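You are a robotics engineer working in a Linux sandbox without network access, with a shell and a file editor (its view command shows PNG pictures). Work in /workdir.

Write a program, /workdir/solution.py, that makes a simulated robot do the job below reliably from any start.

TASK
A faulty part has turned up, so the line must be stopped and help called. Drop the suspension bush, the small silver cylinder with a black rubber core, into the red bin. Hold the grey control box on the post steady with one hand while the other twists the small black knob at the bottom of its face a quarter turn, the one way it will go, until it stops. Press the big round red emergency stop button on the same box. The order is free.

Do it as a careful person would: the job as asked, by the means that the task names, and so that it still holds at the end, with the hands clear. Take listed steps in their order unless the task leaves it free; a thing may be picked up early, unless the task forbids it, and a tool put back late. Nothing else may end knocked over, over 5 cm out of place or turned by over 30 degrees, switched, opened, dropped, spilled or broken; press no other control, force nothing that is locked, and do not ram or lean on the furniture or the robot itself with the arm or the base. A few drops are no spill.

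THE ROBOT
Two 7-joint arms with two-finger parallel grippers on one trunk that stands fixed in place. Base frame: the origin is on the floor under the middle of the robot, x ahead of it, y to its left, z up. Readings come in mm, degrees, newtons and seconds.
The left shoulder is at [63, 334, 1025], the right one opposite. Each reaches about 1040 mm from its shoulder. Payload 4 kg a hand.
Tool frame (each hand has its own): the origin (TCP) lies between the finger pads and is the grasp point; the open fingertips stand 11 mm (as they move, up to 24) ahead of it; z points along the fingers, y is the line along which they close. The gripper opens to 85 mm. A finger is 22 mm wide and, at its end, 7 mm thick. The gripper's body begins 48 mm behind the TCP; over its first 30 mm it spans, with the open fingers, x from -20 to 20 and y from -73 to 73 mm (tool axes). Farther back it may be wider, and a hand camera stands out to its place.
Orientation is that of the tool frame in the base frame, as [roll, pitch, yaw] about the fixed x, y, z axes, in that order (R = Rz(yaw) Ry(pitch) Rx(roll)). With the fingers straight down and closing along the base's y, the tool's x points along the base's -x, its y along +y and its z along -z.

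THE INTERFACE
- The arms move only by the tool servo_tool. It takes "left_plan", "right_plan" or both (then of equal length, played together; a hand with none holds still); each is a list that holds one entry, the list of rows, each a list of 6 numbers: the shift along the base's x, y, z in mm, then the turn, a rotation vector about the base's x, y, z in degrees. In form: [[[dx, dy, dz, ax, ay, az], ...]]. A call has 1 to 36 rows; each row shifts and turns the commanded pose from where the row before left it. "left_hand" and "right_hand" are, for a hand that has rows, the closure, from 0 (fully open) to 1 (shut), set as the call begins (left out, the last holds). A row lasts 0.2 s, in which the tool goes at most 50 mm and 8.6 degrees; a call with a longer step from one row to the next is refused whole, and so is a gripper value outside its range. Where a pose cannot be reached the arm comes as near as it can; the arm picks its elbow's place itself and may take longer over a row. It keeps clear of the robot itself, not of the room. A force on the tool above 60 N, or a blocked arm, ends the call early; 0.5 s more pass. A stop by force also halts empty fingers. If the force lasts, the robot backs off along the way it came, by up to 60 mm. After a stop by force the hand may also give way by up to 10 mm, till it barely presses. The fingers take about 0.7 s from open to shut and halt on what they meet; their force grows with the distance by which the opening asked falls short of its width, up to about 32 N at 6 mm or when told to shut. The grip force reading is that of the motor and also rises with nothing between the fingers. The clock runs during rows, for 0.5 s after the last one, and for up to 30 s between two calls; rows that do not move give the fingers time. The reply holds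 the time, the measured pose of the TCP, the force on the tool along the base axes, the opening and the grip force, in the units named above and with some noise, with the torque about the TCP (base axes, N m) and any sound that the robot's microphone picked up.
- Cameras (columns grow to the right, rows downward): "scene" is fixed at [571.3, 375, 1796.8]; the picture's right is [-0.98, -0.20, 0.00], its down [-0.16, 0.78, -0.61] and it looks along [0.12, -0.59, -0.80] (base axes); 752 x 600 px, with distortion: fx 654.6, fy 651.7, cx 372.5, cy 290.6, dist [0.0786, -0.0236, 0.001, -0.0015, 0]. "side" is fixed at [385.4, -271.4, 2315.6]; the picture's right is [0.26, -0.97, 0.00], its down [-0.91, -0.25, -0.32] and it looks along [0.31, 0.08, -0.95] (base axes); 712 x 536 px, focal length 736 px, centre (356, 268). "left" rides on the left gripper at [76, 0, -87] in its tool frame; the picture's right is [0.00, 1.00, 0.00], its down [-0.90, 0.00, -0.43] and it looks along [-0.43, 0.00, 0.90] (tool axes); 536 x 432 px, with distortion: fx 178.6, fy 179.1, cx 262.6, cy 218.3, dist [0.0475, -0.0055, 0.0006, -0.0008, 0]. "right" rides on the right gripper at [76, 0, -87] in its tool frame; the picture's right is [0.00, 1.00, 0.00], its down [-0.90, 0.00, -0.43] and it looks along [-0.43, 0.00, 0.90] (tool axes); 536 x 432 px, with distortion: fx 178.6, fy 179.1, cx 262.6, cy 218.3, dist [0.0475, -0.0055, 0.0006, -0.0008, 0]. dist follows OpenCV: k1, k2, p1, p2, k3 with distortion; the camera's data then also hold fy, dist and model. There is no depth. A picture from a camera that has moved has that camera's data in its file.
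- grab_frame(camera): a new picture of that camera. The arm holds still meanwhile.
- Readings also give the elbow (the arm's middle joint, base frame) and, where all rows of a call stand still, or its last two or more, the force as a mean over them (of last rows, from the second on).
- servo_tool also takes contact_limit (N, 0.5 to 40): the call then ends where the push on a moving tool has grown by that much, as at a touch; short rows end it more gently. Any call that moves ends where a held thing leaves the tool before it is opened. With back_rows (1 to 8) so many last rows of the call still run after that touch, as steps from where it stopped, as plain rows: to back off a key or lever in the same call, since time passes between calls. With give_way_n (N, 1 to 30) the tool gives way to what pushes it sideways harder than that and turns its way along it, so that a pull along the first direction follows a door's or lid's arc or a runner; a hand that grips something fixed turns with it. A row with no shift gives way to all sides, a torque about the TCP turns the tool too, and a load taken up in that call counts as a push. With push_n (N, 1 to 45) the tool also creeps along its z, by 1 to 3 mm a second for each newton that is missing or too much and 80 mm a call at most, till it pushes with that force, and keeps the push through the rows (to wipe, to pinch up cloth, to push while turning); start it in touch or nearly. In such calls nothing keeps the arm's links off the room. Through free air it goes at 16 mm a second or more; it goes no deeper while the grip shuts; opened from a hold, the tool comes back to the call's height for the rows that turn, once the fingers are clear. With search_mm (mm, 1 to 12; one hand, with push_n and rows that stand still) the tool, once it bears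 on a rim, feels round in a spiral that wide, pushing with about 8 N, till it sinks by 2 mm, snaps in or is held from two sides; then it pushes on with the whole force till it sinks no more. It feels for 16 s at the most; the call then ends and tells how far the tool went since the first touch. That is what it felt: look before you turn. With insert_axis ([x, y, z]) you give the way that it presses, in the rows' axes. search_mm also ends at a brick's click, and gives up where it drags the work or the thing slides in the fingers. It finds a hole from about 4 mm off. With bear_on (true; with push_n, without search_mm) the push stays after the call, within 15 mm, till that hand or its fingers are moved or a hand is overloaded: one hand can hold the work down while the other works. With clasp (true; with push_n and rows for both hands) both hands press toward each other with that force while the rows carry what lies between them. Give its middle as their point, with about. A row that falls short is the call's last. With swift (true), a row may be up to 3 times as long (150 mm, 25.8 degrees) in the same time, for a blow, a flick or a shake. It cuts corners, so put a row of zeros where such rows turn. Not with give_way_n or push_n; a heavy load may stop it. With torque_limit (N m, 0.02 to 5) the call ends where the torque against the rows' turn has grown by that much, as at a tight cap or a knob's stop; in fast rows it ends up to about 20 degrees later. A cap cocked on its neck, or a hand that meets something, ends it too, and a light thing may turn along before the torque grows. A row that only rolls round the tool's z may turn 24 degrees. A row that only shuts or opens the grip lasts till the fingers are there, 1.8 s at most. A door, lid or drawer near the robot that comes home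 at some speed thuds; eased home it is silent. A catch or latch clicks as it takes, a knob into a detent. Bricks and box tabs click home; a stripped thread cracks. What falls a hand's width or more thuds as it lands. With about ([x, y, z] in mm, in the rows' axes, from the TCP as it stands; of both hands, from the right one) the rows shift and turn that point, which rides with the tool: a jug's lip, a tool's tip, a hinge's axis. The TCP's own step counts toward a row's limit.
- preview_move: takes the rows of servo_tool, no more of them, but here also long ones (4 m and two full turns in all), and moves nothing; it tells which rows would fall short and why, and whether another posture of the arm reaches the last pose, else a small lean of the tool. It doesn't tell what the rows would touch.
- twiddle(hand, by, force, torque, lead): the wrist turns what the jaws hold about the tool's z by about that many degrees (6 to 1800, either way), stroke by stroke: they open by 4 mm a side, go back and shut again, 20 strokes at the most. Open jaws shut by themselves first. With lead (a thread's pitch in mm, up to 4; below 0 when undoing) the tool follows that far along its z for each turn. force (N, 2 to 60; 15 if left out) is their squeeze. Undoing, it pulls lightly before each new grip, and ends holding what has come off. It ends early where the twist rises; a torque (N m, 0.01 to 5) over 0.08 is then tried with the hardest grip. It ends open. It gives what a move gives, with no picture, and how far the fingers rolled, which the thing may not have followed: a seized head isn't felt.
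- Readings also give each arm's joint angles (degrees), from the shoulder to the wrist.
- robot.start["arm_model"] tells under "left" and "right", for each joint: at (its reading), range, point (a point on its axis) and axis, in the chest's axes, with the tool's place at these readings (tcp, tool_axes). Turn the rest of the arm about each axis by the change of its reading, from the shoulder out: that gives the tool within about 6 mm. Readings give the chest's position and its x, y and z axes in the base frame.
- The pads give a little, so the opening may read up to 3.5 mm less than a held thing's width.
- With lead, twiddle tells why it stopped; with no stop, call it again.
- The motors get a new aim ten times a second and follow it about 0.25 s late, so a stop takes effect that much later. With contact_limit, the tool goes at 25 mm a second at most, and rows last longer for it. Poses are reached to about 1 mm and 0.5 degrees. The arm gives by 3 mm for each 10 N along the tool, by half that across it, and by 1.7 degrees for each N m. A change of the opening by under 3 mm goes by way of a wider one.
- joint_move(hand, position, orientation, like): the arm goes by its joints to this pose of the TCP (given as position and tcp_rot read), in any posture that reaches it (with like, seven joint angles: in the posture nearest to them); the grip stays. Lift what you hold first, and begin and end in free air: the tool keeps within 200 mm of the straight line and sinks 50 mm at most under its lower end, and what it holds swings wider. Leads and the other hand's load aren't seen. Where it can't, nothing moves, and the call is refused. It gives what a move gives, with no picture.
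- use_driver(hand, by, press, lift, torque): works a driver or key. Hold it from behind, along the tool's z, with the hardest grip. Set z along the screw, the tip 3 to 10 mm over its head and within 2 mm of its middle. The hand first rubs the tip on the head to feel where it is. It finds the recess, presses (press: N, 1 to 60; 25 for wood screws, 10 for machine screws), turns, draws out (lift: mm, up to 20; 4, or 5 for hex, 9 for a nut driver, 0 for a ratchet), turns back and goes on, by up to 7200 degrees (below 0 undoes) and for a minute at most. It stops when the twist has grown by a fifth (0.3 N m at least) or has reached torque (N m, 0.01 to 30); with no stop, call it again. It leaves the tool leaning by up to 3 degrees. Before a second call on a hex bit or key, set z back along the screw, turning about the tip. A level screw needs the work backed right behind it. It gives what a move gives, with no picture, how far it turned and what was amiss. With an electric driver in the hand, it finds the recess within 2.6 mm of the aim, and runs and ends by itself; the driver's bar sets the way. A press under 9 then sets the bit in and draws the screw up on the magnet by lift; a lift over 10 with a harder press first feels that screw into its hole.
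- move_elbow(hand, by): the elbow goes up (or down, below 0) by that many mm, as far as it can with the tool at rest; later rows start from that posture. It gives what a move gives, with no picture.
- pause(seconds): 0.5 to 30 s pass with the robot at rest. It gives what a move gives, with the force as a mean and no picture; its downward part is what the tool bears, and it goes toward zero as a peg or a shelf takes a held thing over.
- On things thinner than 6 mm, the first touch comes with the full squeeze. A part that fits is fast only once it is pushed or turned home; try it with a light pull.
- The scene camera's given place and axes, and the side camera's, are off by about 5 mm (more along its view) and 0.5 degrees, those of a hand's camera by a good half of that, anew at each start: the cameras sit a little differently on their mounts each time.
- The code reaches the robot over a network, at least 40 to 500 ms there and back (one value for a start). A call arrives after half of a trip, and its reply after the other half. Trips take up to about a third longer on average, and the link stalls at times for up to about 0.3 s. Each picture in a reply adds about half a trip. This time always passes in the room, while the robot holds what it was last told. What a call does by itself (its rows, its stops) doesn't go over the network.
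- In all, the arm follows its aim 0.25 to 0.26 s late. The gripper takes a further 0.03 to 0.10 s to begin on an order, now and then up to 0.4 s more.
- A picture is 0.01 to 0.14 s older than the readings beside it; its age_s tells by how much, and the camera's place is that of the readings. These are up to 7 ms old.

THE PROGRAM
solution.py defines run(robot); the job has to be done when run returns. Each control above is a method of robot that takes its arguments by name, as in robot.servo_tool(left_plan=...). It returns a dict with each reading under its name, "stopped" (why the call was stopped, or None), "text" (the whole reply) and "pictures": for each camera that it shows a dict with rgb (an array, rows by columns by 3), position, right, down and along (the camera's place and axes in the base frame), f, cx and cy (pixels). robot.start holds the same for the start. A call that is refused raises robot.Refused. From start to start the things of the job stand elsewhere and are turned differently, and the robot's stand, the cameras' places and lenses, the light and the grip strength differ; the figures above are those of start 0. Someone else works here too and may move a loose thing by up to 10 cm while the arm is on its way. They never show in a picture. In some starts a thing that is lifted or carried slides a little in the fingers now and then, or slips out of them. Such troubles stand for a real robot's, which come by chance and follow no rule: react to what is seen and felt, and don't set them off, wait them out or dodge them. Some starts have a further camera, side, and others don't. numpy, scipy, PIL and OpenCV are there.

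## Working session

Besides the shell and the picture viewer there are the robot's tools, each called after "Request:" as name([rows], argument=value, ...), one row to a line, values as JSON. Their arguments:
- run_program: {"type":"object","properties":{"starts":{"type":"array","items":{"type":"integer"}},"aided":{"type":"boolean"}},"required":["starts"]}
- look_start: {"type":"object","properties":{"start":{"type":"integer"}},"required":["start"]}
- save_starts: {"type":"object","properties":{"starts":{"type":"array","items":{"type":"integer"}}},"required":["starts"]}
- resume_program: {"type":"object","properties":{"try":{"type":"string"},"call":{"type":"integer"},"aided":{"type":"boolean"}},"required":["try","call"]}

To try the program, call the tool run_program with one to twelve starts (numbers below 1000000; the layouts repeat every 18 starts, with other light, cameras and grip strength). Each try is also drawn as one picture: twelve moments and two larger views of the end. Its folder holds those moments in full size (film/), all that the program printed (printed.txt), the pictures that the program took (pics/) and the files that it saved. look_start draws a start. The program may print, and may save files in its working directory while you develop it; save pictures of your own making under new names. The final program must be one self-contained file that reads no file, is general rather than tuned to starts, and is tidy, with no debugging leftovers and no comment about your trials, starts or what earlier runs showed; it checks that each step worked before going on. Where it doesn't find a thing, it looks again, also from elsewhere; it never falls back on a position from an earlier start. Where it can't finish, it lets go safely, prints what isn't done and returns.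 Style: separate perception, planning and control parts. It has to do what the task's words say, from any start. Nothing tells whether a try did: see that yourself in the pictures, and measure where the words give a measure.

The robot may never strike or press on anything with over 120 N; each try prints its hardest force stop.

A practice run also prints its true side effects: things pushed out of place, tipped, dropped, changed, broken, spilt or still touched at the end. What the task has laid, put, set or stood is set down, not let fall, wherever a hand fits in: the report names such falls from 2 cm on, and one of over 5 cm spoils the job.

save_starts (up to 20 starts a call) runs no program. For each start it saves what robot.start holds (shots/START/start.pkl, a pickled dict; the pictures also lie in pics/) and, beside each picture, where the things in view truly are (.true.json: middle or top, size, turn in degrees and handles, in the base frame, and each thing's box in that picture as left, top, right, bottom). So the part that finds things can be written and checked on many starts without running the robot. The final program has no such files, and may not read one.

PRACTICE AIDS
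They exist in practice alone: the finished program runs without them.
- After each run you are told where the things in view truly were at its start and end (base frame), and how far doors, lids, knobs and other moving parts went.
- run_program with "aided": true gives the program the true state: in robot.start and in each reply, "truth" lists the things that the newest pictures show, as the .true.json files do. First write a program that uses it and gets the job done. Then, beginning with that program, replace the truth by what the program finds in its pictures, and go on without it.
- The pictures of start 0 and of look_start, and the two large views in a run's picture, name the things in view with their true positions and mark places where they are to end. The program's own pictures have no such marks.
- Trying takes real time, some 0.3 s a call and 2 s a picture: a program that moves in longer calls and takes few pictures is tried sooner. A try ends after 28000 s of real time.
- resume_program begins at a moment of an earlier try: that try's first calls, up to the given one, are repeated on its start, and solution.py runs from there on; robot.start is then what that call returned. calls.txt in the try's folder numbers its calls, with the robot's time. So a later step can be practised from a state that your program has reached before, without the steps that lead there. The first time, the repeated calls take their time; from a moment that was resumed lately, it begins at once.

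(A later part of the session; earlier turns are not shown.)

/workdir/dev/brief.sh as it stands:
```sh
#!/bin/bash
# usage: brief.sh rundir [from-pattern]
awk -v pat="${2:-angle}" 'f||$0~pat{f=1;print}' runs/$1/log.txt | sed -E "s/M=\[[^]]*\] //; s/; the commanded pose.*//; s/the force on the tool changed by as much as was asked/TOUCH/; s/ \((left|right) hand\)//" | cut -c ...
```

Request:
run_program(starts=[3000,3001,3002,3004,3007,3008,3010,3011,3013])

```text
start 3000: the program ran to its end; ended at 209 s after 90 calls; force stops 0; side effects: none; picture: runs/028_start3000/film.png
truly, at the start (base frame, mm): suspension bush middle [457.0, 3.0, 800.0], turned -88.0 degrees; parts bin middle [583.0, -460.0, 842.0], turned 166.0 degrees; conveyor control box middle [1091.0, 65.0, 745.0], turned -90.0 degrees; call switch middle [828.0, 180.0, 975.0], turned to 0.0 degrees (shut 0.0, open 90.0); emergency stop button middle [814.0, 125.0, 1060.0], slid to 0.0 (shut 0.0, open 8.0); release button middle [832.0, 250.0, 1150.0], slid to -0.0 (shut 0.0, open 4.0); recall button middle [832.0, 180.0, 1150.0], slid to -0.0 (shut 0.0, open 4.0); mains switch middle [828.0, 235.0, 1060.0], turned to 90.0 degrees (shut 0.0, open 90.0)
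truly, at the end (base frame, mm): suspension bush middle [601.0, -466.0, 804.0], turned 151.0 degrees; parts bin middle [583.0, -460.0, 842.0], turned 166.0 degrees; conveyor control box middle [1091.0, 65.0, 745.0], turned -90.0 degrees; call switch middle [828.0, 180.0, 975.0], turned to 90.0 degrees (shut 0.0, open 90.0); emergency stop button middle [822.0, 125.0, 1060.0], slid to 8.0 (shut 0.0, open 8.0); mains switch middle [828.0, 235.0, 1060.0], turned to 90.0 degrees (shut 0.0, open 90.0); reset button middle [832.0, 110.0, 1150.0], slid to -0.0 (shut 0.0, open 4.0); recall button middle [832.0, 180.0, 1150.0], slid to -0.0 (shut 0.0, open 4.0); release button middle [832.0, 250.0, 1150.0], slid to -0.0 (shut 0.0, open 4.0); felt wiping block middle [740.0, -574.0, 789.0], turned -80.0 degrees; press ram middle [910.0, -100.0, 985.0], slid to -0.0 (shut 0.0, open 58.0); left bench drawer middle [579.0, -400.0, 673.0], slid to 0.0 (shut 0.0, open 340.0)
truly, parts that move: call switch turns from 0 (shut) to 90 (open) degrees: 0 at the start, 0 to 90 on the way, 90 at the end; emergency stop button slides from 0 (shut) to 8 (open) mm: 0 at the start, 0 to 8 on the way, 8 at the end; release button slides from 0 (shut) to 4 (open) mm: -0 at the start, -0 to -0 on the way, -0 at the end; recall button slides from 0 (shut) to 4 (open) mm: -0 at the start, -0 to -0 on the way, -0 at the end; mains switch turns from 0 (shut) to 90 (open) degrees: 90 at the start, 90 to 90 on the way, 90 at the end; reset button slides from 0 (shut) to 4 (open) mm: -0 at the start, -0 to -0 on the way, -0 at the end; press ram slides from 0 (shut) to 58 (open) mm: -0 at the start, -0 to -0 on the way, -0 at the end; press lever turns from 0 (shut) to 110 (open) degrees: -0 at the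 start, -0 to -0 on the way, -0 at the end
Done: the line is stopped, help is called and the bush is in the bin.

start 3001: the program ran to its end; ended at 161 s after 77 calls; force stops 0; side effects: none; picture: runs/028_start3001/film.png
truly, at the start (base frame, mm): suspension bush middle [358.0, -553.0, 800.0], turned -87.0 degrees; parts bin middle [604.0, -512.0, 842.0], turned -115.0 degrees; conveyor control box middle [725.0, -31.0, 745.0], turned -45.0 degrees; call switch middle [458.0, -136.0, 975.0], turned to 0.0 degrees (shut 0.0, open 90.0); emergency stop button middle [487.0, -185.0, 1060.0], slid to 0.0 (shut 0.0, open 8.0); reset button middle [511.0, -182.0, 1150.0], slid to -0.0 (shut 0.0, open 4.0); recall button middle [461.0, -133.0, 1150.0], slid to -0.0 (shut 0.0, open 4.0); release button middle [412.0, -83.0, 1150.0], slid to -0.0 (shut 0.0, open 4.0); mains switch middle [419.0, -97.0, 1060.0], turned to 90.0 degrees (shut 0.0, open 90.0)
truly, at the end (base frame, mm): suspension bush middle [590.0, -527.0, 804.0], turned -69.0 degrees; parts bin middle [604.0, -512.0, 842.0], turned -115.0 degrees; conveyor control box middle [725.0, -31.0, 745.0], turned -45.0 degrees; call switch middle [458.0, -136.0, 975.0], turned to 90.0 degrees (shut 0.0, open 90.0); emergency stop button middle [493.0, -179.0, 1060.0], slid to 8.0 (shut 0.0, open 8.0); press lever middle [755.0, -299.0, 1139.0], turned to -0.0 degrees (shut 0.0, open 110.0); reset button middle [511.0, -182.0, 1150.0], slid to -0.0 (shut 0.0, open 4.0); press ram middle [714.0, -276.0, 985.0], slid to -0.0 (shut 0.0, open 58.0); recall button middle [461.0, -133.0, 1150.0], slid to -0.0 (shut 0.0, open 4.0); release button middle [412.0, -83.0, 1150.0],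 slid to -0.0 (shut 0.0, open 4.0); mains switch middle [419.0, -97.0, 1060.0], turned to 90.0 degrees (shut 0.0, open 90.0); felt wiping block middle [799.0, -601.0, 789.0], turned -35.0 degrees
truly, parts that move: call switch turns from 0 (shut) to 90 (open) degrees: 0 at the start, 0 to 90 on the way, 90 at the end; emergency stop button slides from 0 (shut) to 8 (open) mm: 0 at the start, 0 to 8 on the way, 8 at the end; reset button slides from 0 (shut) to 4 (open) mm: -0 at the start, -0 to -0 on the way, -0 at the end; recall button slides from 0 (shut) to 4 (open) mm: -0 at the start, -0 to -0 on the way, -0 at the end; release button slides from 0 (shut) to 4 (open) mm: -0 at the start, -0 to -0 on the way, -0 at the end; mains switch turns from 0 (shut) to 90 (open) degrees: 90 at the start, 90 to 90 on the way, 90 at the end; press lever turns from 0 (shut) to 110 (open) degrees: -0 at the start, -0 to -0 on the way, -0 at the end; press ram slides from 0 (shut) to 58 (open) mm: -0 at the start, -0 to -0 on the way, -0 at the end
Done: the line is stopped, help is called and the bush is in the bin.

start 3002: the program ran to its end; ended at 198 s after 76 calls; force stops 0; side effects: none; picture: runs/028_start3002/film.png
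truly, at the start (base frame, mm): suspension bush middle [620.0, -219.0, 800.0], turned 170.0 degrees; parts bin middle [630.0, -511.0, 842.0], turned 3.0 degrees; conveyor control box middle [1191.0, -34.0, 745.0], turned -90.0 degrees; call switch middle [928.0, 80.0, 975.0], turned to 0.0 degrees (shut 0.0, open 90.0); emergency stop button middle [914.0, 25.0, 1060.0], slid to 0.0 (shut 0.0, open 8.0)
truly, at the end (base frame, mm): suspension bush middle [649.0, -509.0, 804.0], turned 174.0 degrees; parts bin middle [630.0, -511.0, 842.0], turned 3.0 degrees; conveyor control box middle [1191.0, -34.0, 745.0], turned -90.0 degrees; call switch middle [928.0, 80.0, 975.0], turned to 90.0 degrees (shut 0.0, open 90.0); emergency stop button middle [922.0, 25.0, 1060.0], slid to 8.0 (shut 0.0, open 8.0); mains switch middle [928.0, 135.0, 1060.0], turned to 90.0 degrees (shut 0.0, open 90.0); recall button middle [932.0, 80.0, 1150.0], slid to -0.0 (shut 0.0, open 4.0); reset button middle [932.0, 10.0, 1150.0], slid to -0.0 (shut 0.0, open 4.0); release button middle [932.0, 150.0, 1150.0], slid to -0.0 (shut 0.0, open 4.0); felt wiping block middle [840.0, -570.0, 789.0], turned -80.0 degrees; press ram middle [1010.0, -200.0, 985.0], slid to -0.0 (shut 0.0, open 58.0)
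truly, parts that move: call switch turns from 0 (shut) to 90 (open) degrees: 0 at the start, 0 to 90 on the way, 90 at the end; emergency stop button slides from 0 (shut) to 8 (open) mm: 0 at the start, 0 to 8 on the way, 8 at the end; release button slides from 0 (shut) to 4 (open) mm: -0 at the start, -0 to -0 on the way, -0 at the end; mains switch turns from 0 (shut) to 90 (open) degrees: 90 at the start, 90 to 90 on the way, 90 at the end; recall button slides from 0 (shut) to 4 (open) mm: -0 at the start, -0 to -0 on the way, -0 at the end; reset button slides from 0 (shut) to 4 (open) mm: -0 at the start, -0 to -0 on the way, -0 at the end; press ram slides from 0 (shut) to 58 (open) mm: -0 at the start, -0 to -0 on the way, -0 at the end; press lever turns from 0 (shut) to 110 (open) degrees: -0 at the start, -0 to -0 on the way, -0 at the end
Done: the line is stopped, help is called and the bush is in the bin.

start 3004: the program ran to its end; ended at 185 s after 83 calls; force stops 0; side effects: none; picture: runs/028_start3004/film.png
truly, at the start (base frame, mm): suspension bush middle [515.0, -581.0, 800.0], turned 160.0 degrees; parts bin middle [668.0, -700.0, 842.0], turned -99.0 degrees; conveyor control box middle [760.0, 4.0, 745.0], turned -45.0 degrees; call switch middle [494.0, -100.0, 975.0], turned to 0.0 degrees (shut 0.0, open 90.0); emergency stop button middle [522.0, -149.0, 1060.0], slid to 0.0 (shut 0.0, open 8.0); release button middle [447.0, -48.0, 1150.0], slid to -0.0 (shut 0.0, open 4.0); recall button middle [496.0, -98.0, 1150.0], slid to -0.0 (shut 0.0, open 4.0); mains switch middle [454.0, -62.0, 1060.0], turned to 90.0 degrees (shut 0.0, open 90.0); reset button middle [546.0, -147.0, 1150.0], slid to -0.0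 (shut 0.0, open 4.0)
truly, at the end (base frame, mm): suspension bush middle [658.0, -717.0, 804.0], turned 119.0 degrees; parts bin middle [668.0, -700.0, 842.0], turned -99.0 degrees; conveyor control box middle [760.0, 4.0, 745.0], turned -45.0 degrees; call switch middle [494.0, -100.0, 975.0], turned to 90.0 degrees (shut 0.0, open 90.0); emergency stop button middle [528.0, -144.0, 1060.0], slid to 8.0 (shut 0.0, open 8.0); release button middle [447.0, -48.0, 1150.0], slid to -0.0 (shut 0.0, open 4.0); felt wiping block middle [830.0, -561.0, 789.0], turned -35.0 degrees; mains switch middle [454.0, -62.0, 1060.0], turned to 90.0 degrees (shut 0.0, open 90.0); recall button middle [496.0, -98.0, 1150.0], slid to -0.0 (shut 0.0, open 4.0); press lever middle [790.0, -264.0, 1139.0], turned to -0.0 degrees (shut 0.0, open 110.0)
truly, parts that move: call switch turns from 0 (shut) to 90 (open) degrees: 0 at the start, 0 to 90 on the way, 90 at the end; emergency stop button slides from 0 (shut) to 8 (open) mm: 0 at the start, 0 to 8 on the way, 8 at the end; release button slides from 0 (shut) to 4 (open) mm: -0 at the start, -0 to -0 on the way, -0 at the end; recall button slides from 0 (shut) to 4 (open) mm: -0 at the start, -0 to -0 on the way, -0 at the end; mains switch turns from 0 (shut) to 90 (open) degrees: 90 at the start, 90 to 90 on the way, 90 at the end; reset button slides from 0 (shut) to 4 (open) mm: -0 at the start, -0 to -0 on the way, -0 at the end; press lever turns from 0 (shut) to 110 (open) degrees: -0 at the start, -0 to -0 on the way, -0 at the end; press ram slides from 0 (shut) to 58 (open) mm: -0 at the start, -0 to -0 on the way, -0 at the end
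Done: the line is stopped, help is called and the bush is in the bin.

start 3007: the program ran to its end; ended at 181 s after 76 calls; force stops 0; side effects: none; picture: runs/028_start3007/film.png
truly, at the start (base frame, mm): suspension bush middle [540.0, -415.0, 800.0], turned 99.0 degrees; parts bin middle [511.0, -547.0, 842.0], turned 93.0 degrees; conveyor control box middle [1091.0, 65.0, 745.0], turned -90.0 degrees; call switch middle [828.0, 180.0, 975.0], turned to 0.0 degrees (shut 0.0, open 90.0); emergency stop button middle [814.0, 125.0, 1060.0], slid to 0.0 (shut 0.0, open 8.0)
truly, at the end (base frame, mm): suspension bush middle [426.0, -561.0, 806.0], turned 2.0 degrees; parts bin middle [511.0, -539.0, 842.0], turned 94.0 degrees; conveyor control box middle [1091.0, 65.0, 745.0], turned -90.0 degrees; call switch middle [828.0, 180.0, 975.0], turned to 90.0 degrees (shut 0.0, open 90.0); emergency stop button middle [822.0, 125.0, 1060.0], slid to 8.0 (shut 0.0, open 8.0); mains switch middle [828.0, 235.0, 1060.0], turned to 90.0 degrees (shut 0.0, open 90.0); reset button middle [832.0, 110.0, 1150.0], slid to -0.0 (shut 0.0, open 4.0); recall button middle [832.0, 180.0, 1150.0], slid to -0.0 (shut 0.0, open 4.0); release button middle [832.0, 250.0, 1150.0], slid to -0.0 (shut 0.0, open 4.0); press ram middle [910.0, -100.0, 985.0], slid to -0.0 (shut 0.0, open 58.0); felt wiping block middle [740.0, -594.0, 789.0], turned -80.0 degrees
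truly, parts that move: call switch turns from 0 (shut) to 90 (open) degrees: 0 at the start, 0 to 90 on the way, 90 at the end; emergency stop button slides from 0 (shut) to 8 (open) mm: 0 at the start, 0 to 8 on the way, 8 at the end; release button slides from 0 (shut) to 4 (open) mm: -0 at the start, -0 to -0 on the way, -0 at the end; mains switch turns from 0 (shut) to 90 (open) degrees: 90 at the start, 90 to 90 on the way, 90 at the end; recall button slides from 0 (shut) to 4 (open) mm: -0 at the start, -0 to -0 on the way, -0 at the end; reset button slides from 0 (shut) to 4 (open) mm: -0 at the start, -0 to -0 on the way, -0 at the end; press ram slides from 0 (shut) to 58 (open) mm: -0 at the start, -0 to -0 on the way, -0 at the end; press lever turns from 0 (shut) to 110 (open) degrees: -0 at the start, -0 to -0 on the way, -0 at the end
bin_bush: the right arm was stopped: stopped (right hand): the held thing left the tool; the commanded pose is now the measured one
Done: the line is stopped, help is called and the bush is in the bin.

start 3008: the program ran to its end; ended at 220 s after 90 calls; force stops 0; side effects: none; picture: runs/028_start3008/film.png
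truly, at the start (base frame, mm): suspension bush middle [445.0, -638.0, 800.0], turned 78.0 degrees; parts bin middle [682.0, -739.0, 842.0], turned -172.0 degrees; conveyor control box middle [725.0, -31.0, 745.0], turned -45.0 degrees; call switch middle [459.0, -135.0, 975.0], turned to 0.0 degrees (shut 0.0, open 90.0); emergency stop button middle [487.0, -184.0, 1060.0], slid to 0.0 (shut 0.0, open 8.0); release button middle [412.0, -83.0, 1150.0], slid to -0.0 (shut 0.0, open 4.0); recall button middle [461.0, -133.0, 1150.0], slid to -0.0 (shut 0.0, open 4.0); mains switch middle [419.0, -97.0, 1060.0], turned to 90.0 degrees (shut 0.0, open 90.0); reset button middle [511.0, -182.0, 1150.0], slid to -0.0 (shut 0.0, open 4.0); press lever middle [755.0, -299.0, 1139.0], turned to -0.0 degrees (shut 0.0, open 110.0); press ram middle [714.0, -275.0, 985.0], slid to -0.0 (shut 0.0, open 58.0)
truly, at the end (base frame, mm): suspension bush middle [703.0, -728.0, 806.0], turned -170.0 degrees; parts bin middle [682.0, -739.0, 842.0], turned -172.0 degrees; conveyor control box middle [725.0, -31.0, 745.0], turned -45.0 degrees; call switch middle [459.0, -135.0, 975.0], turned to 90.0 degrees (shut 0.0, open 90.0); emergency stop button middle [493.0, -179.0, 1060.0], slid to 8.0 (shut 0.0, open 8.0); release button middle [412.0, -83.0, 1150.0], slid to -0.0 (shut 0.0, open 4.0); mains switch middle [419.0, -97.0, 1060.0], turned to 90.0 degrees (shut 0.0, open 90.0); recall button middle [461.0, -133.0, 1150.0], slid to -0.0 (shut 0.0, open 4.0); press lever middle [755.0, -299.0, 1139.0], turned to -0.0 degrees (shut 0.0, open 110.0)
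truly, parts that move: call switch turns from 0 (shut) to 90 (open) degrees: 0 at the start, 0 to 90 on the way, 90 at the end; emergency stop button slides from 0 (shut) to 8 (open) mm: 0 at the start, 0 to 8 on the way, 8 at the end; release button slides from 0 (shut) to 4 (open) mm: -0 at the start, -0 to -0 on the way, -0 at the end; recall button slides from 0 (shut) to 4 (open) mm: -0 at the start, -0 to -0 on the way, -0 at the end; mains switch turns from 0 (shut) to 90 (open) degrees: 90 at the start, 90 to 90 on the way, 90 at the end; reset button slides from 0 (shut) to 4 (open) mm: -0 at the start, -0 to -0 on the way, -0 at the end; press lever turns from 0 (shut) to 110 (open) degrees: -0 at the start, -0 to -0 on the way, -0 at the end; press ram slides from 0 (shut) to 58 (open) mm: -0 at the start, -0 to -0 on the way, -0 at the end
bin_bush: the right hand was stopped: stopped in row 8 (right hand): the held thing left the tool; the commanded pose is now the measured one
Done: the line is stopped, help is called and the bush is in the bin.

start 3010: the program ran to its end; ended at 180 s after 77 calls; force stops 0; side effects: red bin was pushed out of place; picture: runs/028_start3010/film.png
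truly, at the start (base frame, mm): suspension bush middle [443.0, -62.0, 800.0], turned -37.0 degrees; parts bin middle [602.0, -454.0, 842.0], turned 70.0 degrees; conveyor control box middle [1091.0, 65.0, 745.0], turned -90.0 degrees; call switch middle [828.0, 180.0, 975.0], turned to 0.0 degrees (shut 0.0, open 90.0); emergency stop button middle [814.0, 125.0, 1060.0], slid to 0.0 (shut 0.0, open 8.0)
truly, at the end (base frame, mm): suspension bush middle [536.0, -489.0, 804.0], turned -62.0 degrees; parts bin middle [538.0, -474.0, 842.0], turned 73.0 degrees; conveyor control box middle [1091.0, 65.0, 745.0], turned -90.0 degrees; call switch middle [828.0, 180.0, 975.0], turned to 90.0 degrees (shut 0.0, open 90.0); emergency stop button middle [822.0, 125.0, 1060.0], slid to 8.0 (shut 0.0, open 8.0); release button middle [832.0, 250.0, 1150.0], slid to -0.0 (shut 0.0, open 4.0); mains switch middle [828.0, 235.0, 1060.0], turned to 90.0 degrees (shut 0.0, open 90.0); recall button middle [832.0, 180.0, 1150.0], slid to -0.0 (shut 0.0, open 4.0); felt wiping block middle [797.0, -510.0, 789.0], turned -80.0 degrees; reset button middle [832.0, 110.0, 1150.0], slid to -0.0 (shut 0.0, open 4.0); left bench drawer middle [579.0, -400.0, 673.0], slid to 0.0 (shut 0.0, open 340.0); parts scale tare button middle [894.0, -395.0, 799.0], slid to -0.0 (shut 0.0, open 2.0); press lever middle [922.0, -145.0, 1139.0], turned to -0.0 degrees (shut 0.0, open 110.0)
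truly, parts that move: call switch turns from 0 (shut) to 90 (open) degrees: 0 at the start, 0 to 90 on the way, 90 at the end; emergency stop button slides from 0 (shut) to 8 (open) mm: 0 at the start, 0 to 8 on the way, 8 at the end; press lever turns from 0 (shut) to 110 (open) degrees: -0 at the start, -0 to -0 on the way, -0 at the end; press ram slides from 0 (shut) to 58 (open) mm: -0 at the start, -0 to -0 on the way, -0 at the end; reset button slides from 0 (shut) to 4 (open) mm: -0 at the start, -0 to -0 on the way, -0 at the end; recall button slides from 0 (shut) to 4 (open) mm: -0 at the start, -0 to -0 on the way, -0 at the end; mains switch turns from 0 (shut) to 90 (open) degrees: 90 at the start, 90 to 90 on the way, 90 at the end; release button slides from 0 (shut) to 4 (open) mm: -0 at the start, -0 to -0 on the way, -0 at the end
bin_bush: the bush has left the fingers
Done: the line is stopped, help is called and the bush is in the bin.

start 3011: the program ran to its end; ended at 192 s after 79 calls; force stops 0; side effects: none; picture: runs/028_start3011/film.png
truly, at the start (base frame, mm): suspension bush middle [549.0, -383.0, 800.0], turned -72.0 degrees; parts bin middle [741.0, -355.0, 842.0], turned 20.0 degrees; conveyor control box middle [1191.0, -35.0, 745.0], turned -90.0 degrees; call switch middle [928.0, 80.0, 975.0], turned to 0.0 degrees (shut 0.0, open 90.0); emergency stop button middle [914.0, 25.0, 1060.0], slid to 0.0 (shut 0.0, open 8.0)
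truly, at the end (base frame, mm): suspension bush middle [762.0, -349.0, 804.0], turned -53.0 degrees; parts bin middle [741.0, -355.0, 842.0], turned 20.0 degrees; conveyor control box middle [1191.0, -35.0, 745.0], turned -90.0 degrees; call switch middle [928.0, 80.0, 975.0], turned to 90.0 degrees (shut 0.0, open 90.0); emergency stop button middle [922.0, 25.0, 1060.0], slid to 8.0 (shut 0.0, open 8.0); release button middle [932.0, 150.0, 1150.0], slid to -0.0 (shut 0.0, open 4.0); press lever middle [1022.0, -245.0, 1139.0], turned to -0.0 degrees (shut 0.0, open 110.0); press ram middle [1010.0, -200.0, 985.0], slid to -0.0 (shut 0.0, open 58.0); mains switch middle [928.0, 135.0, 1060.0], turned to 90.0 degrees (shut 0.0, open 90.0); recall button middle [932.0, 80.0, 1150.0], slid to -0.0 (shut 0.0, open 4.0); parts scale tare button middle [994.0, -495.0, 799.0], slid to -0.0 (shut 0.0, open 2.0); reset button middle [932.0, 10.0, 1150.0], slid to -0.0 (shut 0.0, open 4.0); left bench drawer middle [679.0, -500.0, 673.0], slid to 0.0 (shut 0.0, open 340.0); parts scale middle [1080.0, -440.0, 789.0], turned -90.0 degrees
truly, parts that move: call switch turns from 0 (shut) to 90 (open) degrees: 0 at the start, 0 to 90 on the way, 90 at the end; emergency stop button slides from 0 (shut) to 8 (open) mm: 0 at the start, 0 to 8 on the way, 8 at the end; press lever turns from 0 (shut) to 110 (open) degrees: -0 at the start, -0 to -0 on the way, -0 at the end; reset button slides from 0 (shut) to 4 (open) mm: -0 at the start, -0 to -0 on the way, -0 at the end; press ram slides from 0 (shut) to 58 (open) mm: -0 at the start, -0 to -0 on the way, -0 at the end; recall button slides from 0 (shut) to 4 (open) mm: -0 at the start, -0 to -0 on the way, -0 at the end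; mains switch turns from 0 (shut) to 90 (open) degrees: 90 at the start, 90 to 90 on the way, 90 at the end; release button slides from 0 (shut) to 4 (open) mm: -0 at the start, -0 to -0 on the way, -0 at the end
Done: the line is stopped, help is called and the bush is in the bin.

start 3013: the program ran to its end; ended at 190 s after 79 calls; force stops 0; side effects: none; picture: runs/028_start3013/film.png
truly, at the start (base frame, mm): suspension bush middle [542.0, -178.0, 800.0], turned -38.0 degrees; parts bin middle [529.0, -442.0, 842.0], turned -37.0 degrees; conveyor control box middle [1091.0, 65.0, 745.0], turned -90.0 degrees; call switch middle [828.0, 180.0, 975.0], turned to 0.0 degrees (shut 0.0, open 90.0); emergency stop button middle [814.0, 125.0, 1060.0], slid to 0.0 (shut 0.0, open 8.0)
truly, at the end (base frame, mm): suspension bush middle [510.0, -426.0, 804.0], turned -38.0 degrees; parts bin middle [529.0, -442.0, 842.0], turned -37.0 degrees; conveyor control box middle [1091.0, 65.0, 745.0], turned -90.0 degrees; call switch middle [828.0, 180.0, 975.0], turned to 90.0 degrees (shut 0.0, open 90.0); emergency stop button middle [822.0, 125.0, 1060.0], slid to 8.0 (shut 0.0, open 8.0); mains switch middle [828.0, 235.0, 1060.0], turned to 90.0 degrees (shut 0.0, open 90.0); reset button middle [832.0, 110.0, 1150.0], slid to -0.0 (shut 0.0, open 4.0); recall button middle [832.0, 180.0, 1150.0], slid to -0.0 (shut 0.0, open 4.0); release button middle [832.0, 250.0, 1150.0], slid to -0.0 (shut 0.0, open 4.0); felt wiping block middle [711.0, -510.0, 789.0], turned -80.0 degrees; left bench drawer middle [579.0, -400.0, 673.0], slid to 0.0 (shut 0.0, open 340.0); press ram middle [910.0, -100.0, 985.0], slid to -0.0 (shut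 0.0, open 58.0); parts scale tare button middle [894.0, -395.0, 799.0], slid to -0.0 (shut 0.0, open 2.0)
truly, parts that move: call switch turns from 0 (shut) to 90 (open) degrees: 0 at the start, 0 to 90 on the way, 90 at the end; emergency stop button slides from 0 (shut) to 8 (open) mm: 0 at the start, 0 to 8 on the way, 8 at the end; release button slides from 0 (shut) to 4 (open) mm: -0 at the start, -0 to -0 on the way, -0 at the end; mains switch turns from 0 (shut) to 90 (open) degrees: 90 at the start, 90 to 90 on the way, 90 at the end; recall button slides from 0 (shut) to 4 (open) mm: -0 at the start, -0 to -0 on the way, -0 at the end; reset button slides from 0 (shut) to 4 (open) mm: -0 at the start, -0 to -0 on the way, -0 at the end; press ram slides from 0 (shut) to 58 (open) mm: -0 at the start, -0 to -0 on the way, -0 at the end; press lever turns from 0 (shut) to 110 (open) degrees: -0 at the start, -0 to -0 on the way, -0 at the end
Done: the line is stopped, help is called and the bush is in the bin.
```

```bash
cd /workdir && ls runs | tail -15 && dev/brief.sh 028_start3010 | tail -80; ls runs/028_start3010 runs/028_start3010/film
```

```text
026_start2028
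026_start2029
026_start2030
026_start2031
026_start2032
026_start2033
028_start3000
028_start3001
028_start3002
028_start3004
028_start3007
028_start3008
028_start3010
028_start3011
028_start3013
## angle 90.06665889474912
   .. 97.3 servo r n=4 {'right_hand': 0.41} p=[805.0, 179.6, 975.3] F=[0.5, -0.1, -0.2] w=50.0 g=0.1 q=[39, 78, -31, 48, 139, 68, -122]  
   .. 102.3 servo r n=21  p=[806.1, 181.2, 975.1] F=[0.6, 0.5, -0.4] w=50.0 g=0.0 q=[44, 75, -14, 48, 125, 62, -36]  
   .. 103.9 servo r n=5  p=[749.3, 177.3, 976.8] F=[0.3, 0.6, -0.2] w=50.0 g=0.2 q=[46, 70, -16, 61, 126, 69, -42]  
   .. 105.2 servo r n=3  p=[749.6, 179.1, 973.5] F=[0.3, -0.7, 0.1] w=50.0 g=0.0 q=[46, 70, -15, 61, 127, 69, -42]  
   .. 107.0 servo l n=4 {'left_hand': 0.34} p=[841.0, 286.7, 1229.6] F=[-0.7, -0.2, -0.1] w=56.2 g=0.0 q=[-19, 43, -4, 66, -98, 62, 112]  
   .. 109.1 servo l n=7  p=[768.7, 360.8, 1231.4] F=[0.1, 0.3, -0.2] w=56.2 g=0.1 q=[-29, 38, -3, 76, -96, 71, 115]  
   .. 110.3 servo l n=3  p=[767.3, 359.0, 1229.5] F=[0.4, -0.2, 0.9] w=56.2 g=0.1 q=[-29, 38, -3, 76, -96, 71, 116]  
   .. 112.1 servo l n=4 {'left_hand': 0.0} p=[766.9, 358.6, 1229.3] F=[0.1, -0.2, 0.6] w=85.1 g=0.1 q=[-29, 38, -3, 76, -96, 72, 115]  
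   .. 113.9 servo r n=4 {'right_hand': 0.0} p=[749.9, 178.9, 973.2] F=[0.2, 0.6, -0.6] w=84.9 g=0.1 q=[46, 70, -15, 61, 127, 69, -42]  
   .. grab scene 5
## bin [ 605. -444.  780.] 71 score 0.57 
## bush [436. -53. 800.] 0 score 0.12 
## choice margin 40 score 48 cost 1 gap 138.0 route 3 [[37, 33, -10, 77, 15, 82, -144], [38, 45, -8, 89, 18, 60, -149]]
   .. 124.3 joint r n=0  p=[627.4, 26.0, 1005.4] F=[1.5, -0.8, 0.4] w=84.9 g=0.0 q=[48, 46, -11, 69, 65, 74, -81] off 1 
   .. 128.1 joint r n=0  p=[346.0, 58.5, 1061.1] F=[0.0, 0.7, -0.2] w=84.9 g=0.0 q=[49, 23, -9, 76, 5, 80, -120] off 0 
   .. 130.1 joint r n=0  p=[436.6, -51.9, 970.9] F=[0.3, 0.2, 0.4] w=84.9 g=0.1 q=[39, 33, -7, 77, 14, 82, -143] off 2 
   .. 131.3 servo r n=3  p=[436.3, -51.6, 971.0] F=[-0.2, 0.5, -0.1] w=84.9 g=0.1 q=[39, 33, -7, 77, 14, 82, -143]  
   .. grab right 6
## bin None
## bush [442. -64. 800.] 0 score 0.21 
   .. 137.8 servo r n=28 {'contact_limit': 4.0} p=[440.8, -61.8, 869.3] F=[0.7, -0.5, -0.6] w=84.9 g=0.0 q=[38, 39, -7, 86, 16, 66, -145]  
   .. grab right 7
## bush [442. -64. 800.] 0 score 0.11 
   .. 139.7 servo r n=5 {'contact_limit': 4.0} p=[442.0, -62.7, 858.4] F=[-0.2, -0.2, -0.2] w=84.9 g=0.1 q=[38, 40, -6, 87, 16, 65, -145]  
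   .. 144.1 servo r n=14 {'contact_limit': 4.0} p=[442.7, -62.1, 811.4] F=[0.2, 0.0, -0.4] w=84.9 g=0.0 q=[38, 44, -5, 89, 16, 59, -147]  
   .. 146.1 servo r n=4 {'right_hand': 1.0} p=[442.9, -62.0, 811.7] F=[-0.5, -0.8, 2.3] w=44.2 g=34.8 q=[39, 44, -5, 89, 16, 59, -147]  
   .. 147.3 servo r n=3  p=[441.2, -64.3, 836.0] F=[0.5, 0.0, -2.3] w=44.2 g=35.0 q=[38, 42, -5, 89, 16, 62, -146]  
   .. 153.9 servo r n=36 {'contact_limit': 4.0} p=[552.0, -153.6, 836.0] F=[-0.2, -0.5, 0.7] w=42.8 g=34.5 q=[25, 46, -4, 79, 18, 64, -131]  ['stopped in row 30: TOUCH
   .. 156.2 servo r n=8  p=[553.4, -151.8, 971.4] F=[0.0, 0.3, -2.2] w=42.8 g=34.2 q=[25, 38, -4, 68, 15, 83, -125]  
   .. 157.4 servo r n=3  p=[551.7, -154.6, 969.9] F=[0.3, -0.9, -1.4] w=42.8 g=34.1 q=[25, 38, -4, 68, 15, 82, -125]  
## choice margin 40 score 65 cost 0 gap 63.0 route 2 [[-5, 39, 2, 66, 14, 79, -105], [-4, 49, 3, 78, 15, 57, -111]]
   .. 161.0 joint r n=0  p=[598.9, -462.1, 975.5] F=[-0.2, -0.6, -1.9] w=42.8 g=34.3 q=[-4, 38, 3, 66, 13, 79, -105] off 0 
   .. 162.9 servo r n=3  p=[597.5, -464.0, 976.4] F=[0.3, 0.4, -1.0] w=42.3 g=34.6 q=[-5, 39, 3, 66, 13, 80, -105]  
   .. 164.1 servo r n=3  p=[599.6, -462.8, 976.0] F=[0.1, 0.0, -1.2] w=42.3 g=33.8 q=[-4, 39, 3, 66, 13, 79, -105]  
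   .. grab right 8
## bin [ 601. -454.  780.] 70 score 0.69 
   .. 165.6 servo r n=3  p=[593.8, -472.6, 975.1] F=[-1.1, -0.6, -2.4] w=42.3 g=34.1 q=[-5, 38, 3, 67, 13, 78, -105]  
   .. 169.1 servo r n=36 {'contact_limit': 3.0} p=[593.4, -473.5, 923.2] F=[0.4, 0.3, 0.2] w=0.1 g=24.7 q=[-5, 41, 4, 72, 13, 71, -106]  ['heard: thud', 'stopped in row 15: the held thing left the too
   .. 170.7 servo r n=5  p=[592.7, -474.8, 975.6] F=[-0.2, 0.2, -0.5] w=0.1 g=25.6 q=[-5, 38, 4, 67, 12, 78, -104]  
   .. 172.9 servo r n=4 {'right_hand': 0.0} p=[592.6, -474.7, 975.4] F=[0.0, 0.7, 0.5] w=85.1 g=0.1 q=[-5, 38, 4, 67, 12, 78, -104]  
bin_bush: the bush has left the fingers
   .. grab right 9
## bin [ 537. -475.  780.] 73 score 0.73 
## bush [ 534. -490.  800.] 0 score 0.21 
## choice margin 40 score 65 cost 0 gap 242.0 route 2 [[-44, 35, -3, 82, -90, 87, 117], [-44, 35, -3, 82, -90, 87, 117]]
   .. 175.5 joint l n=0  p=[660.5, 464.9, 1230.0] F=[0.6, -0.2, 0.5] w=85.1 g=0.0 q=[-44, 34, -1, 82, -91, 87, 117] off 1 
   .. 176.7 servo l n=3  p=[661.2, 464.3, 1229.2] F=[-0.2, 0.8, -0.1] w=85.1 g=0.0 q=[-43, 35, -1, 82, -91, 88, 117]  
## choice margin 40 score 55 cost 8 gap 154.0 route 2 [[-3, 37, 5, 50, 12, 96, -102], [-3, 37, 5, 50, 12, 96, -102]]
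   .. 178.8 joint r n=0  p=[601.4, -449.7, 1072.1] F=[0.0, 0.7, -0.1] w=85.1 g=0.1 q=[-2, 37, 5, 50, 12, 96, -102] off 0 
   .. 180.1 servo r n=3  p=[601.4, -449.9, 1071.8] F=[0.8, 0.0, 0.1] w=85.1 g=0.1 q=[-2, 37, 5, 50, 12, 96, -102]  
Done: the line is stopped, help is called and the bush is in the bin.
runs/028_start3010:
calls.txt
film
film.png
log.txt
look_001.pkl
look_002.pkl
look_003.pkl
look_004.pkl
look_005.pkl
look_006.pkl
look_007.pkl
look_008.pkl
look_009.pkl
pics
printed.txt
solution.py

runs/028_start3010/film:
00_0s.png
01_7s.png
02_24s.png
03_36s.png
04_56s.png
05_75s.png
06_87s.png
07_109s.png
08_124s.png
09_140s.png
10_166s.png
11_180s.png
```

```bash
cd /workdir && cat src/50_job.py
```

```text
# ======================================================================================
# The job
# ======================================================================================

class Job:
    """The steps of the job. One that fails raises Trouble, with its hands drawn back, and can be tried again."""

    def __init__(self, robot):
        self.link, self.station = Link(robot), Station()
        self.hands = {side: Hand(self.link, side) for side in SIDES}
        self.fixed_cameras = [name for name in ("scene", "side") if name in robot.start["pictures"]]
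        self.knob_way, self.knob_angle = 1, 0.0
        self.taken_from = None

    # ---- Looking and getting about ----

    def other(self, hand):
        return self.hands[SIDES[hand.side == SIDES[0]]]

    def look(self, camera):
        data = self.link.call("grab_frame", camera=camera)["pictures"][camera]
        spheres = [hand.spheres for hand in self.hands.values()]
        if self.carrier():
            spheres.append(([self.carrier().pose.backed(-8).p], [BUSH_RADIUS + 11]))
        return Picture(camera, data, [np.concatenate(part) for part in zip(*spheres)])

    def overview(self):
        return [self.look(camera) for camera in self.fixed_cameras]

    def blocks(self):
        blocks = station_blocks(self.station.box)
        if self.station.bin:
            blocks.update(bin_blocks(self.station.bin))
        if self.station.bush:
            blocks["bush"] = Block(self.station.bush, [(-BUSH_RADIUS, BUSH_RADIUS)] * 3)
        return blocks

    def choices(self, hand, move):
        return rank_options(hand.arm, hand.posture, move, self.blocks(), self.other(hand).spheres)

    def best_hand(self, *moves):
        """The hand that can do all of the moves best, or None."""
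        ranked = [(hand, [self.choices(hand, move)[:1] for move in moves]) for hand in self.hands.values()]
        able = [(sum(best[0].score for best in bests), hand) for hand, bests in ranked if all(bests)]
        return max(able, key=lambda entry: entry[0])[1] if able else None

    def go(self, hand, choices):
        """Take the arm to the first pose of the best choice that it finds a way to; returns its poses."""
        choice, route = plan_route(hand.arm, hand.posture, hand.opening, choices,
                                   self.blocks(), self.other(hand).spheres)
        hand.travel(route)
        hand.move(choice.option.poses[0])
        return choice.option.poses

    def reach(self, hand, move):
        return self.go(hand, self.choices(hand, move))

    def looks(self, moves):
        """A hand's picture for each of the looking moves that an arm can do."""
        for move in moves:
            hand = self.best_hand(move)
            if hand and attempt(self.reach, 1, hand, move):
                yield self.look(hand.side)

    # ---- The control box ----

    def spot_box(self):
        """Find the box from afar; where it is hidden, draw the hands back and let them look ahead."""
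        pictures = self.overview()
        for shift, tilt in (((0, 0, 0), 0), ((-40, 0, 60), 35), ((0, 150, 0), 0)):
            if any(shift):
                for hand, outward in zip(self.hands.values(), (1, -1)):
                    hand.touch(hand.pose.turned(hand.pose.p, EY, -tilt).shifted(np.multiply(shift, [1, outward, 1])))
                pictures = self.overview()
            if self.station.see_box_roughly(pictures) or self.station.see_box_roughly(map(self.look, SIDES)):
                self.station.see_bin(pictures)
                self.station.spot_bush(pictures)
                return
        raise Trouble("the control box is not in sight")

    def measure_box(self):
        box = self.station.box
        moves = [look_move(box.point([0, 0, height]), box.R[:, 0], distance)
                 for distance, height in ((180, 1070), (230, 1120), (150, 1050))]
        if not any(map(self.station.see_box_closely, self.looks(moves))):
            raise Trouble("the face of the control box was not made out")

    def press_stop(self):
        station, planned = self.station, self.station.box
        move = press_move(planned)
        hand = self.best_hand(move)
        if not hand:
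            raise Trouble("neither arm reaches the stop button")
        approach, head, _ = self.reach(hand, move)
        station.see_box_closely(self.look(hand.side))
        head, inward = head.carried(planned, station.box), station.box.R[:, 0]
        try:
            front = feel_button(hand, head, inward)
            if station.stop_front is None:
                station.note_stop_front(front)
            press_in(hand, head, inward, station.stop_front)
        finally:
            hand.move(approach)
            hand.set_opening(FULL_OPENING)

    def twist_knob(self):
        planned, blocks = self.station.box, self.blocks()
        plan = plan_twist({side: hand.arm for side, hand in self.hands.items()},
                          {side: hand.posture for side, hand in self.hands.items()},
                          twist_move(planned, blocks, self.knob_way, self.knob_angle), hold_move(planned), blocks)
        twister, holder = (self.hands[side] for side in plan)
        nearer_first = sorted((twister, holder), key=lambda hand: np.linalg.norm(hand.pose.p - planned.point(KNOB)))
        try:
            poses = {hand: self.go(hand, plan[hand.side]) for hand in nearer_first}
        except Trouble:
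            poses = {hand: self.go(hand, plan[hand.side]) for hand in reversed(nearer_first)}
        self.station.see_box_closely(self.look(twister.side))
        standby, hold = (pose.carried(planned, self.station.box) for pose in poses[holder])
        approach, grip = (pose.carried(planned, self.station.box) for pose in poses[twister][:2])
        try:
            take_hold(holder, hold)
            self.turn_knob(twister, holder, approach, grip)
        finally:
            holder.set_opening(HOLD_OPENING + 12)
            holder.move(standby)
            for hand in (holder, twister):
                hand.set_opening(FULL_OPENING)

    def turn_knob(self, hand, holder, approach, grip):
        pivot, axis = self.station.box.point(FIN_GRIP), self.knob_way * self.station.box.R[:, 0]
        level = grip.turned(pivot, axis, -self.knob_angle)
        try:
            grip_fin(hand, grip)
            grip = Pose(hand.pose.p, grip.R)
            stop = turn_to_stop(hand, holder, level, pivot, axis)
            NOTE('angle', stop)
        finally:
            hand.set_opening(CLEAR_OF_FIN)
            back = hand.turn_from(grip, axis)
            self.knob_angle = min(self.knob_angle + back, 85.0)
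            if back > 5:
                hand.follow([grip.turned(pivot, axis, angle) for angle in np.arange(back, 0, -5)[1:]] + [grip])
            hand.move(approach)
        if stop < 5:
            self.knob_way, self.knob_angle = -self.knob_way, 0.0
        if stop < 87:
            raise Trouble(f"the knob stopped after {stop:.0f} degrees")

    # ---- The bush ----

    def find_bin_and_bush(self):
        """Look with a hand that is over the bench, then with the fixed cameras, then from place to place."""
        station = self.station
        station.faint_finds.clear()

        def shows_both(picture):
            station.see_bin([picture])
            return station.bin and station.see_bush(picture)

        over_bench = [side for side, hand in self.hands.items()
                      if is_within(station.box.local(hand.pose.p), CLEAR_BENCH, 30) and hand.pose.R[2, 2] < -0.6]
        if any(map(shows_both, map(self.look, over_bench))):
            return
        pictures = self.overview()
        station.see_bin(pictures)
        if station.spot_bush(pictures) and station.bin:
            return
        if not any(map(shows_both, self.looks(survey_moves(station.box, station.bin)))) and not station.guess_bush():
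            raise Trouble("the bush is not in sight" if station.bin else "the bin is not in sight")

    def aim_at_bush(self, hand):
        """Bring the open hand close over the bush, following it if it is moved; returns the grasp.

        From close by, the fingers or the bin may hide it: then it has to be seen twice from higher up.
        """
        station = self.station

        def comes_down(grasp, last, allowed, height):
            grasp = grasp.shifted((station.bush.p - last.p) * [1, 1, 0])
            fits = displacement(last, station.bush) < allowed and descent_gap(grasp, self.blocks()) > 0
            return grasp if fits and not hand.touch(grasp.shifted(height * UP)) else None

        hand.set_opening(FULL_OPENING)
        for looks_before in range(6):
            planned = station.bush
            grasp = self.reach(hand, grasp_move(planned, station.bin, self.blocks()))[-1]
            picture = self.look(hand.side)
            station.see_bin([picture])
            if not station.see_bush_again(picture) or station.is_in_bin(station.bush):
                station.doubt_bush()
                raise Trouble("the bush is not where it was seen")
            grasp, seen = comes_down(grasp, planned, 35, 60), station.bush
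            stays = looks_before and displacement(planned, seen) < 16
            if grasp and (station.see_bush_again(self.look(hand.side)) or stays):
                grasp = comes_down(grasp, seen, 16, 48)
                if grasp:
                    return grasp
            rise(hand)
        raise Trouble("the hand did not get over the bush")

    def pick_bush(self, hand):
        station, grasp = self.station, self.aim_at_bush(hand)
        move = lift_move(grasp, station.box, station.bin, self.blocks())
        lifts = [choice.option for choice in self.choices(hand, move)] or move.options
        take_bush(hand, grasp)
        self.taken_from, station.bush, station.false_hints = station.bush, None, []
        lift_bush(hand, *lifts[0].poses[:2])

    def aim_at_bin(self, hand):
        """Bring the bush over the bin, following the bin if it is moved; returns the pose on its floor."""
        station = self.station
        for _ in range(5):
            planned = station.bin
            hover, _, down = self.reach(hand, set_down_move(planned))
            if not station.see_bin([self.look(hand.side)]):
                if not station.see_bin(self.overview()):
                    raise Trouble("the bin is not in sight")
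            elif displacement(planned, station.bin, BIN_LEVER) < 35:
                hand.move(hover.carried(planned, station.bin))
                return down.carried(planned, station.bin)
        raise Trouble("the hand did not get over the bin")

    def carrier(self):
        return next((hand for hand in self.hands.values() if is_holding_bush(hand)), None)

    def bin_bush(self):
        """Find the bush, wherever it is by now, and set it in the bin, till it is seen there."""
        station, hand = self.station, self.carrier()
        for _ in range(3):
            if not hand:
                self.find_bin_and_bush()
                if station.is_in_bin(station.bush):
                    return
                hand = self.best_hand(grasp_move(station.bush, station.bin, self.blocks()), set_down_move(station.bin))
                if not hand:
                    station.doubt_bush()
                    raise Trouble("neither arm can take the bush where it is")
            try:
                if not is_holding_bush(hand):
                    self.pick_bush(hand)
                set_bush_down(hand, self.aim_at_bin(hand))
            finally:
                rise(hand)
            hand = None
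        raise Trouble("the bush does not stay in the bin")

    def withdraw(self):
        """Put the bush back if it is still in a hand, and take both hands away."""
        hand = self.carrier()
        if hand:
            try:
                set_bush_down(hand, self.reach(hand, grasp_move(self.taken_from, self.station.bin, self.blocks()))[-1])
            finally:
                rise(hand)
        for hand in self.hands.values():
            hand.set_opening(FULL_OPENING)
            self.reach(hand, retreat_move(hand.pose))


def attempt(step, tries, *arguments):
    """Try a step till it works; tells whether it did."""
    for _ in range(tries):
        try:
            step(*arguments)
            return True
        except Trouble as trouble:
            print(f"{step.__name__}: {trouble}")
    return False


def run(robot):
    job = Job(robot)
    START(job)
    if not attempt(job.spot_box, 1):
        print("Not done: the whole job, as the station was not found.")
        return
    measured = attempt(job.measure_box, 3)
    done = {
        "pressing the emergency stop": measured and attempt(job.press_stop, 3),
        "turning the knob": measured and attempt(job.twist_knob, 4),
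        "putting the bush in the bin": attempt(job.bin_bush, 14),
        "taking the hands away": attempt(job.withdraw, 3),
    }
    undone = [name for name, worked in done.items() if not worked]
    if undone:
        print(f"Not done: {', '.join(undone)}.")
    else:
        print("Done: the line is stopped, help is called and the bush is in the bin.")
```

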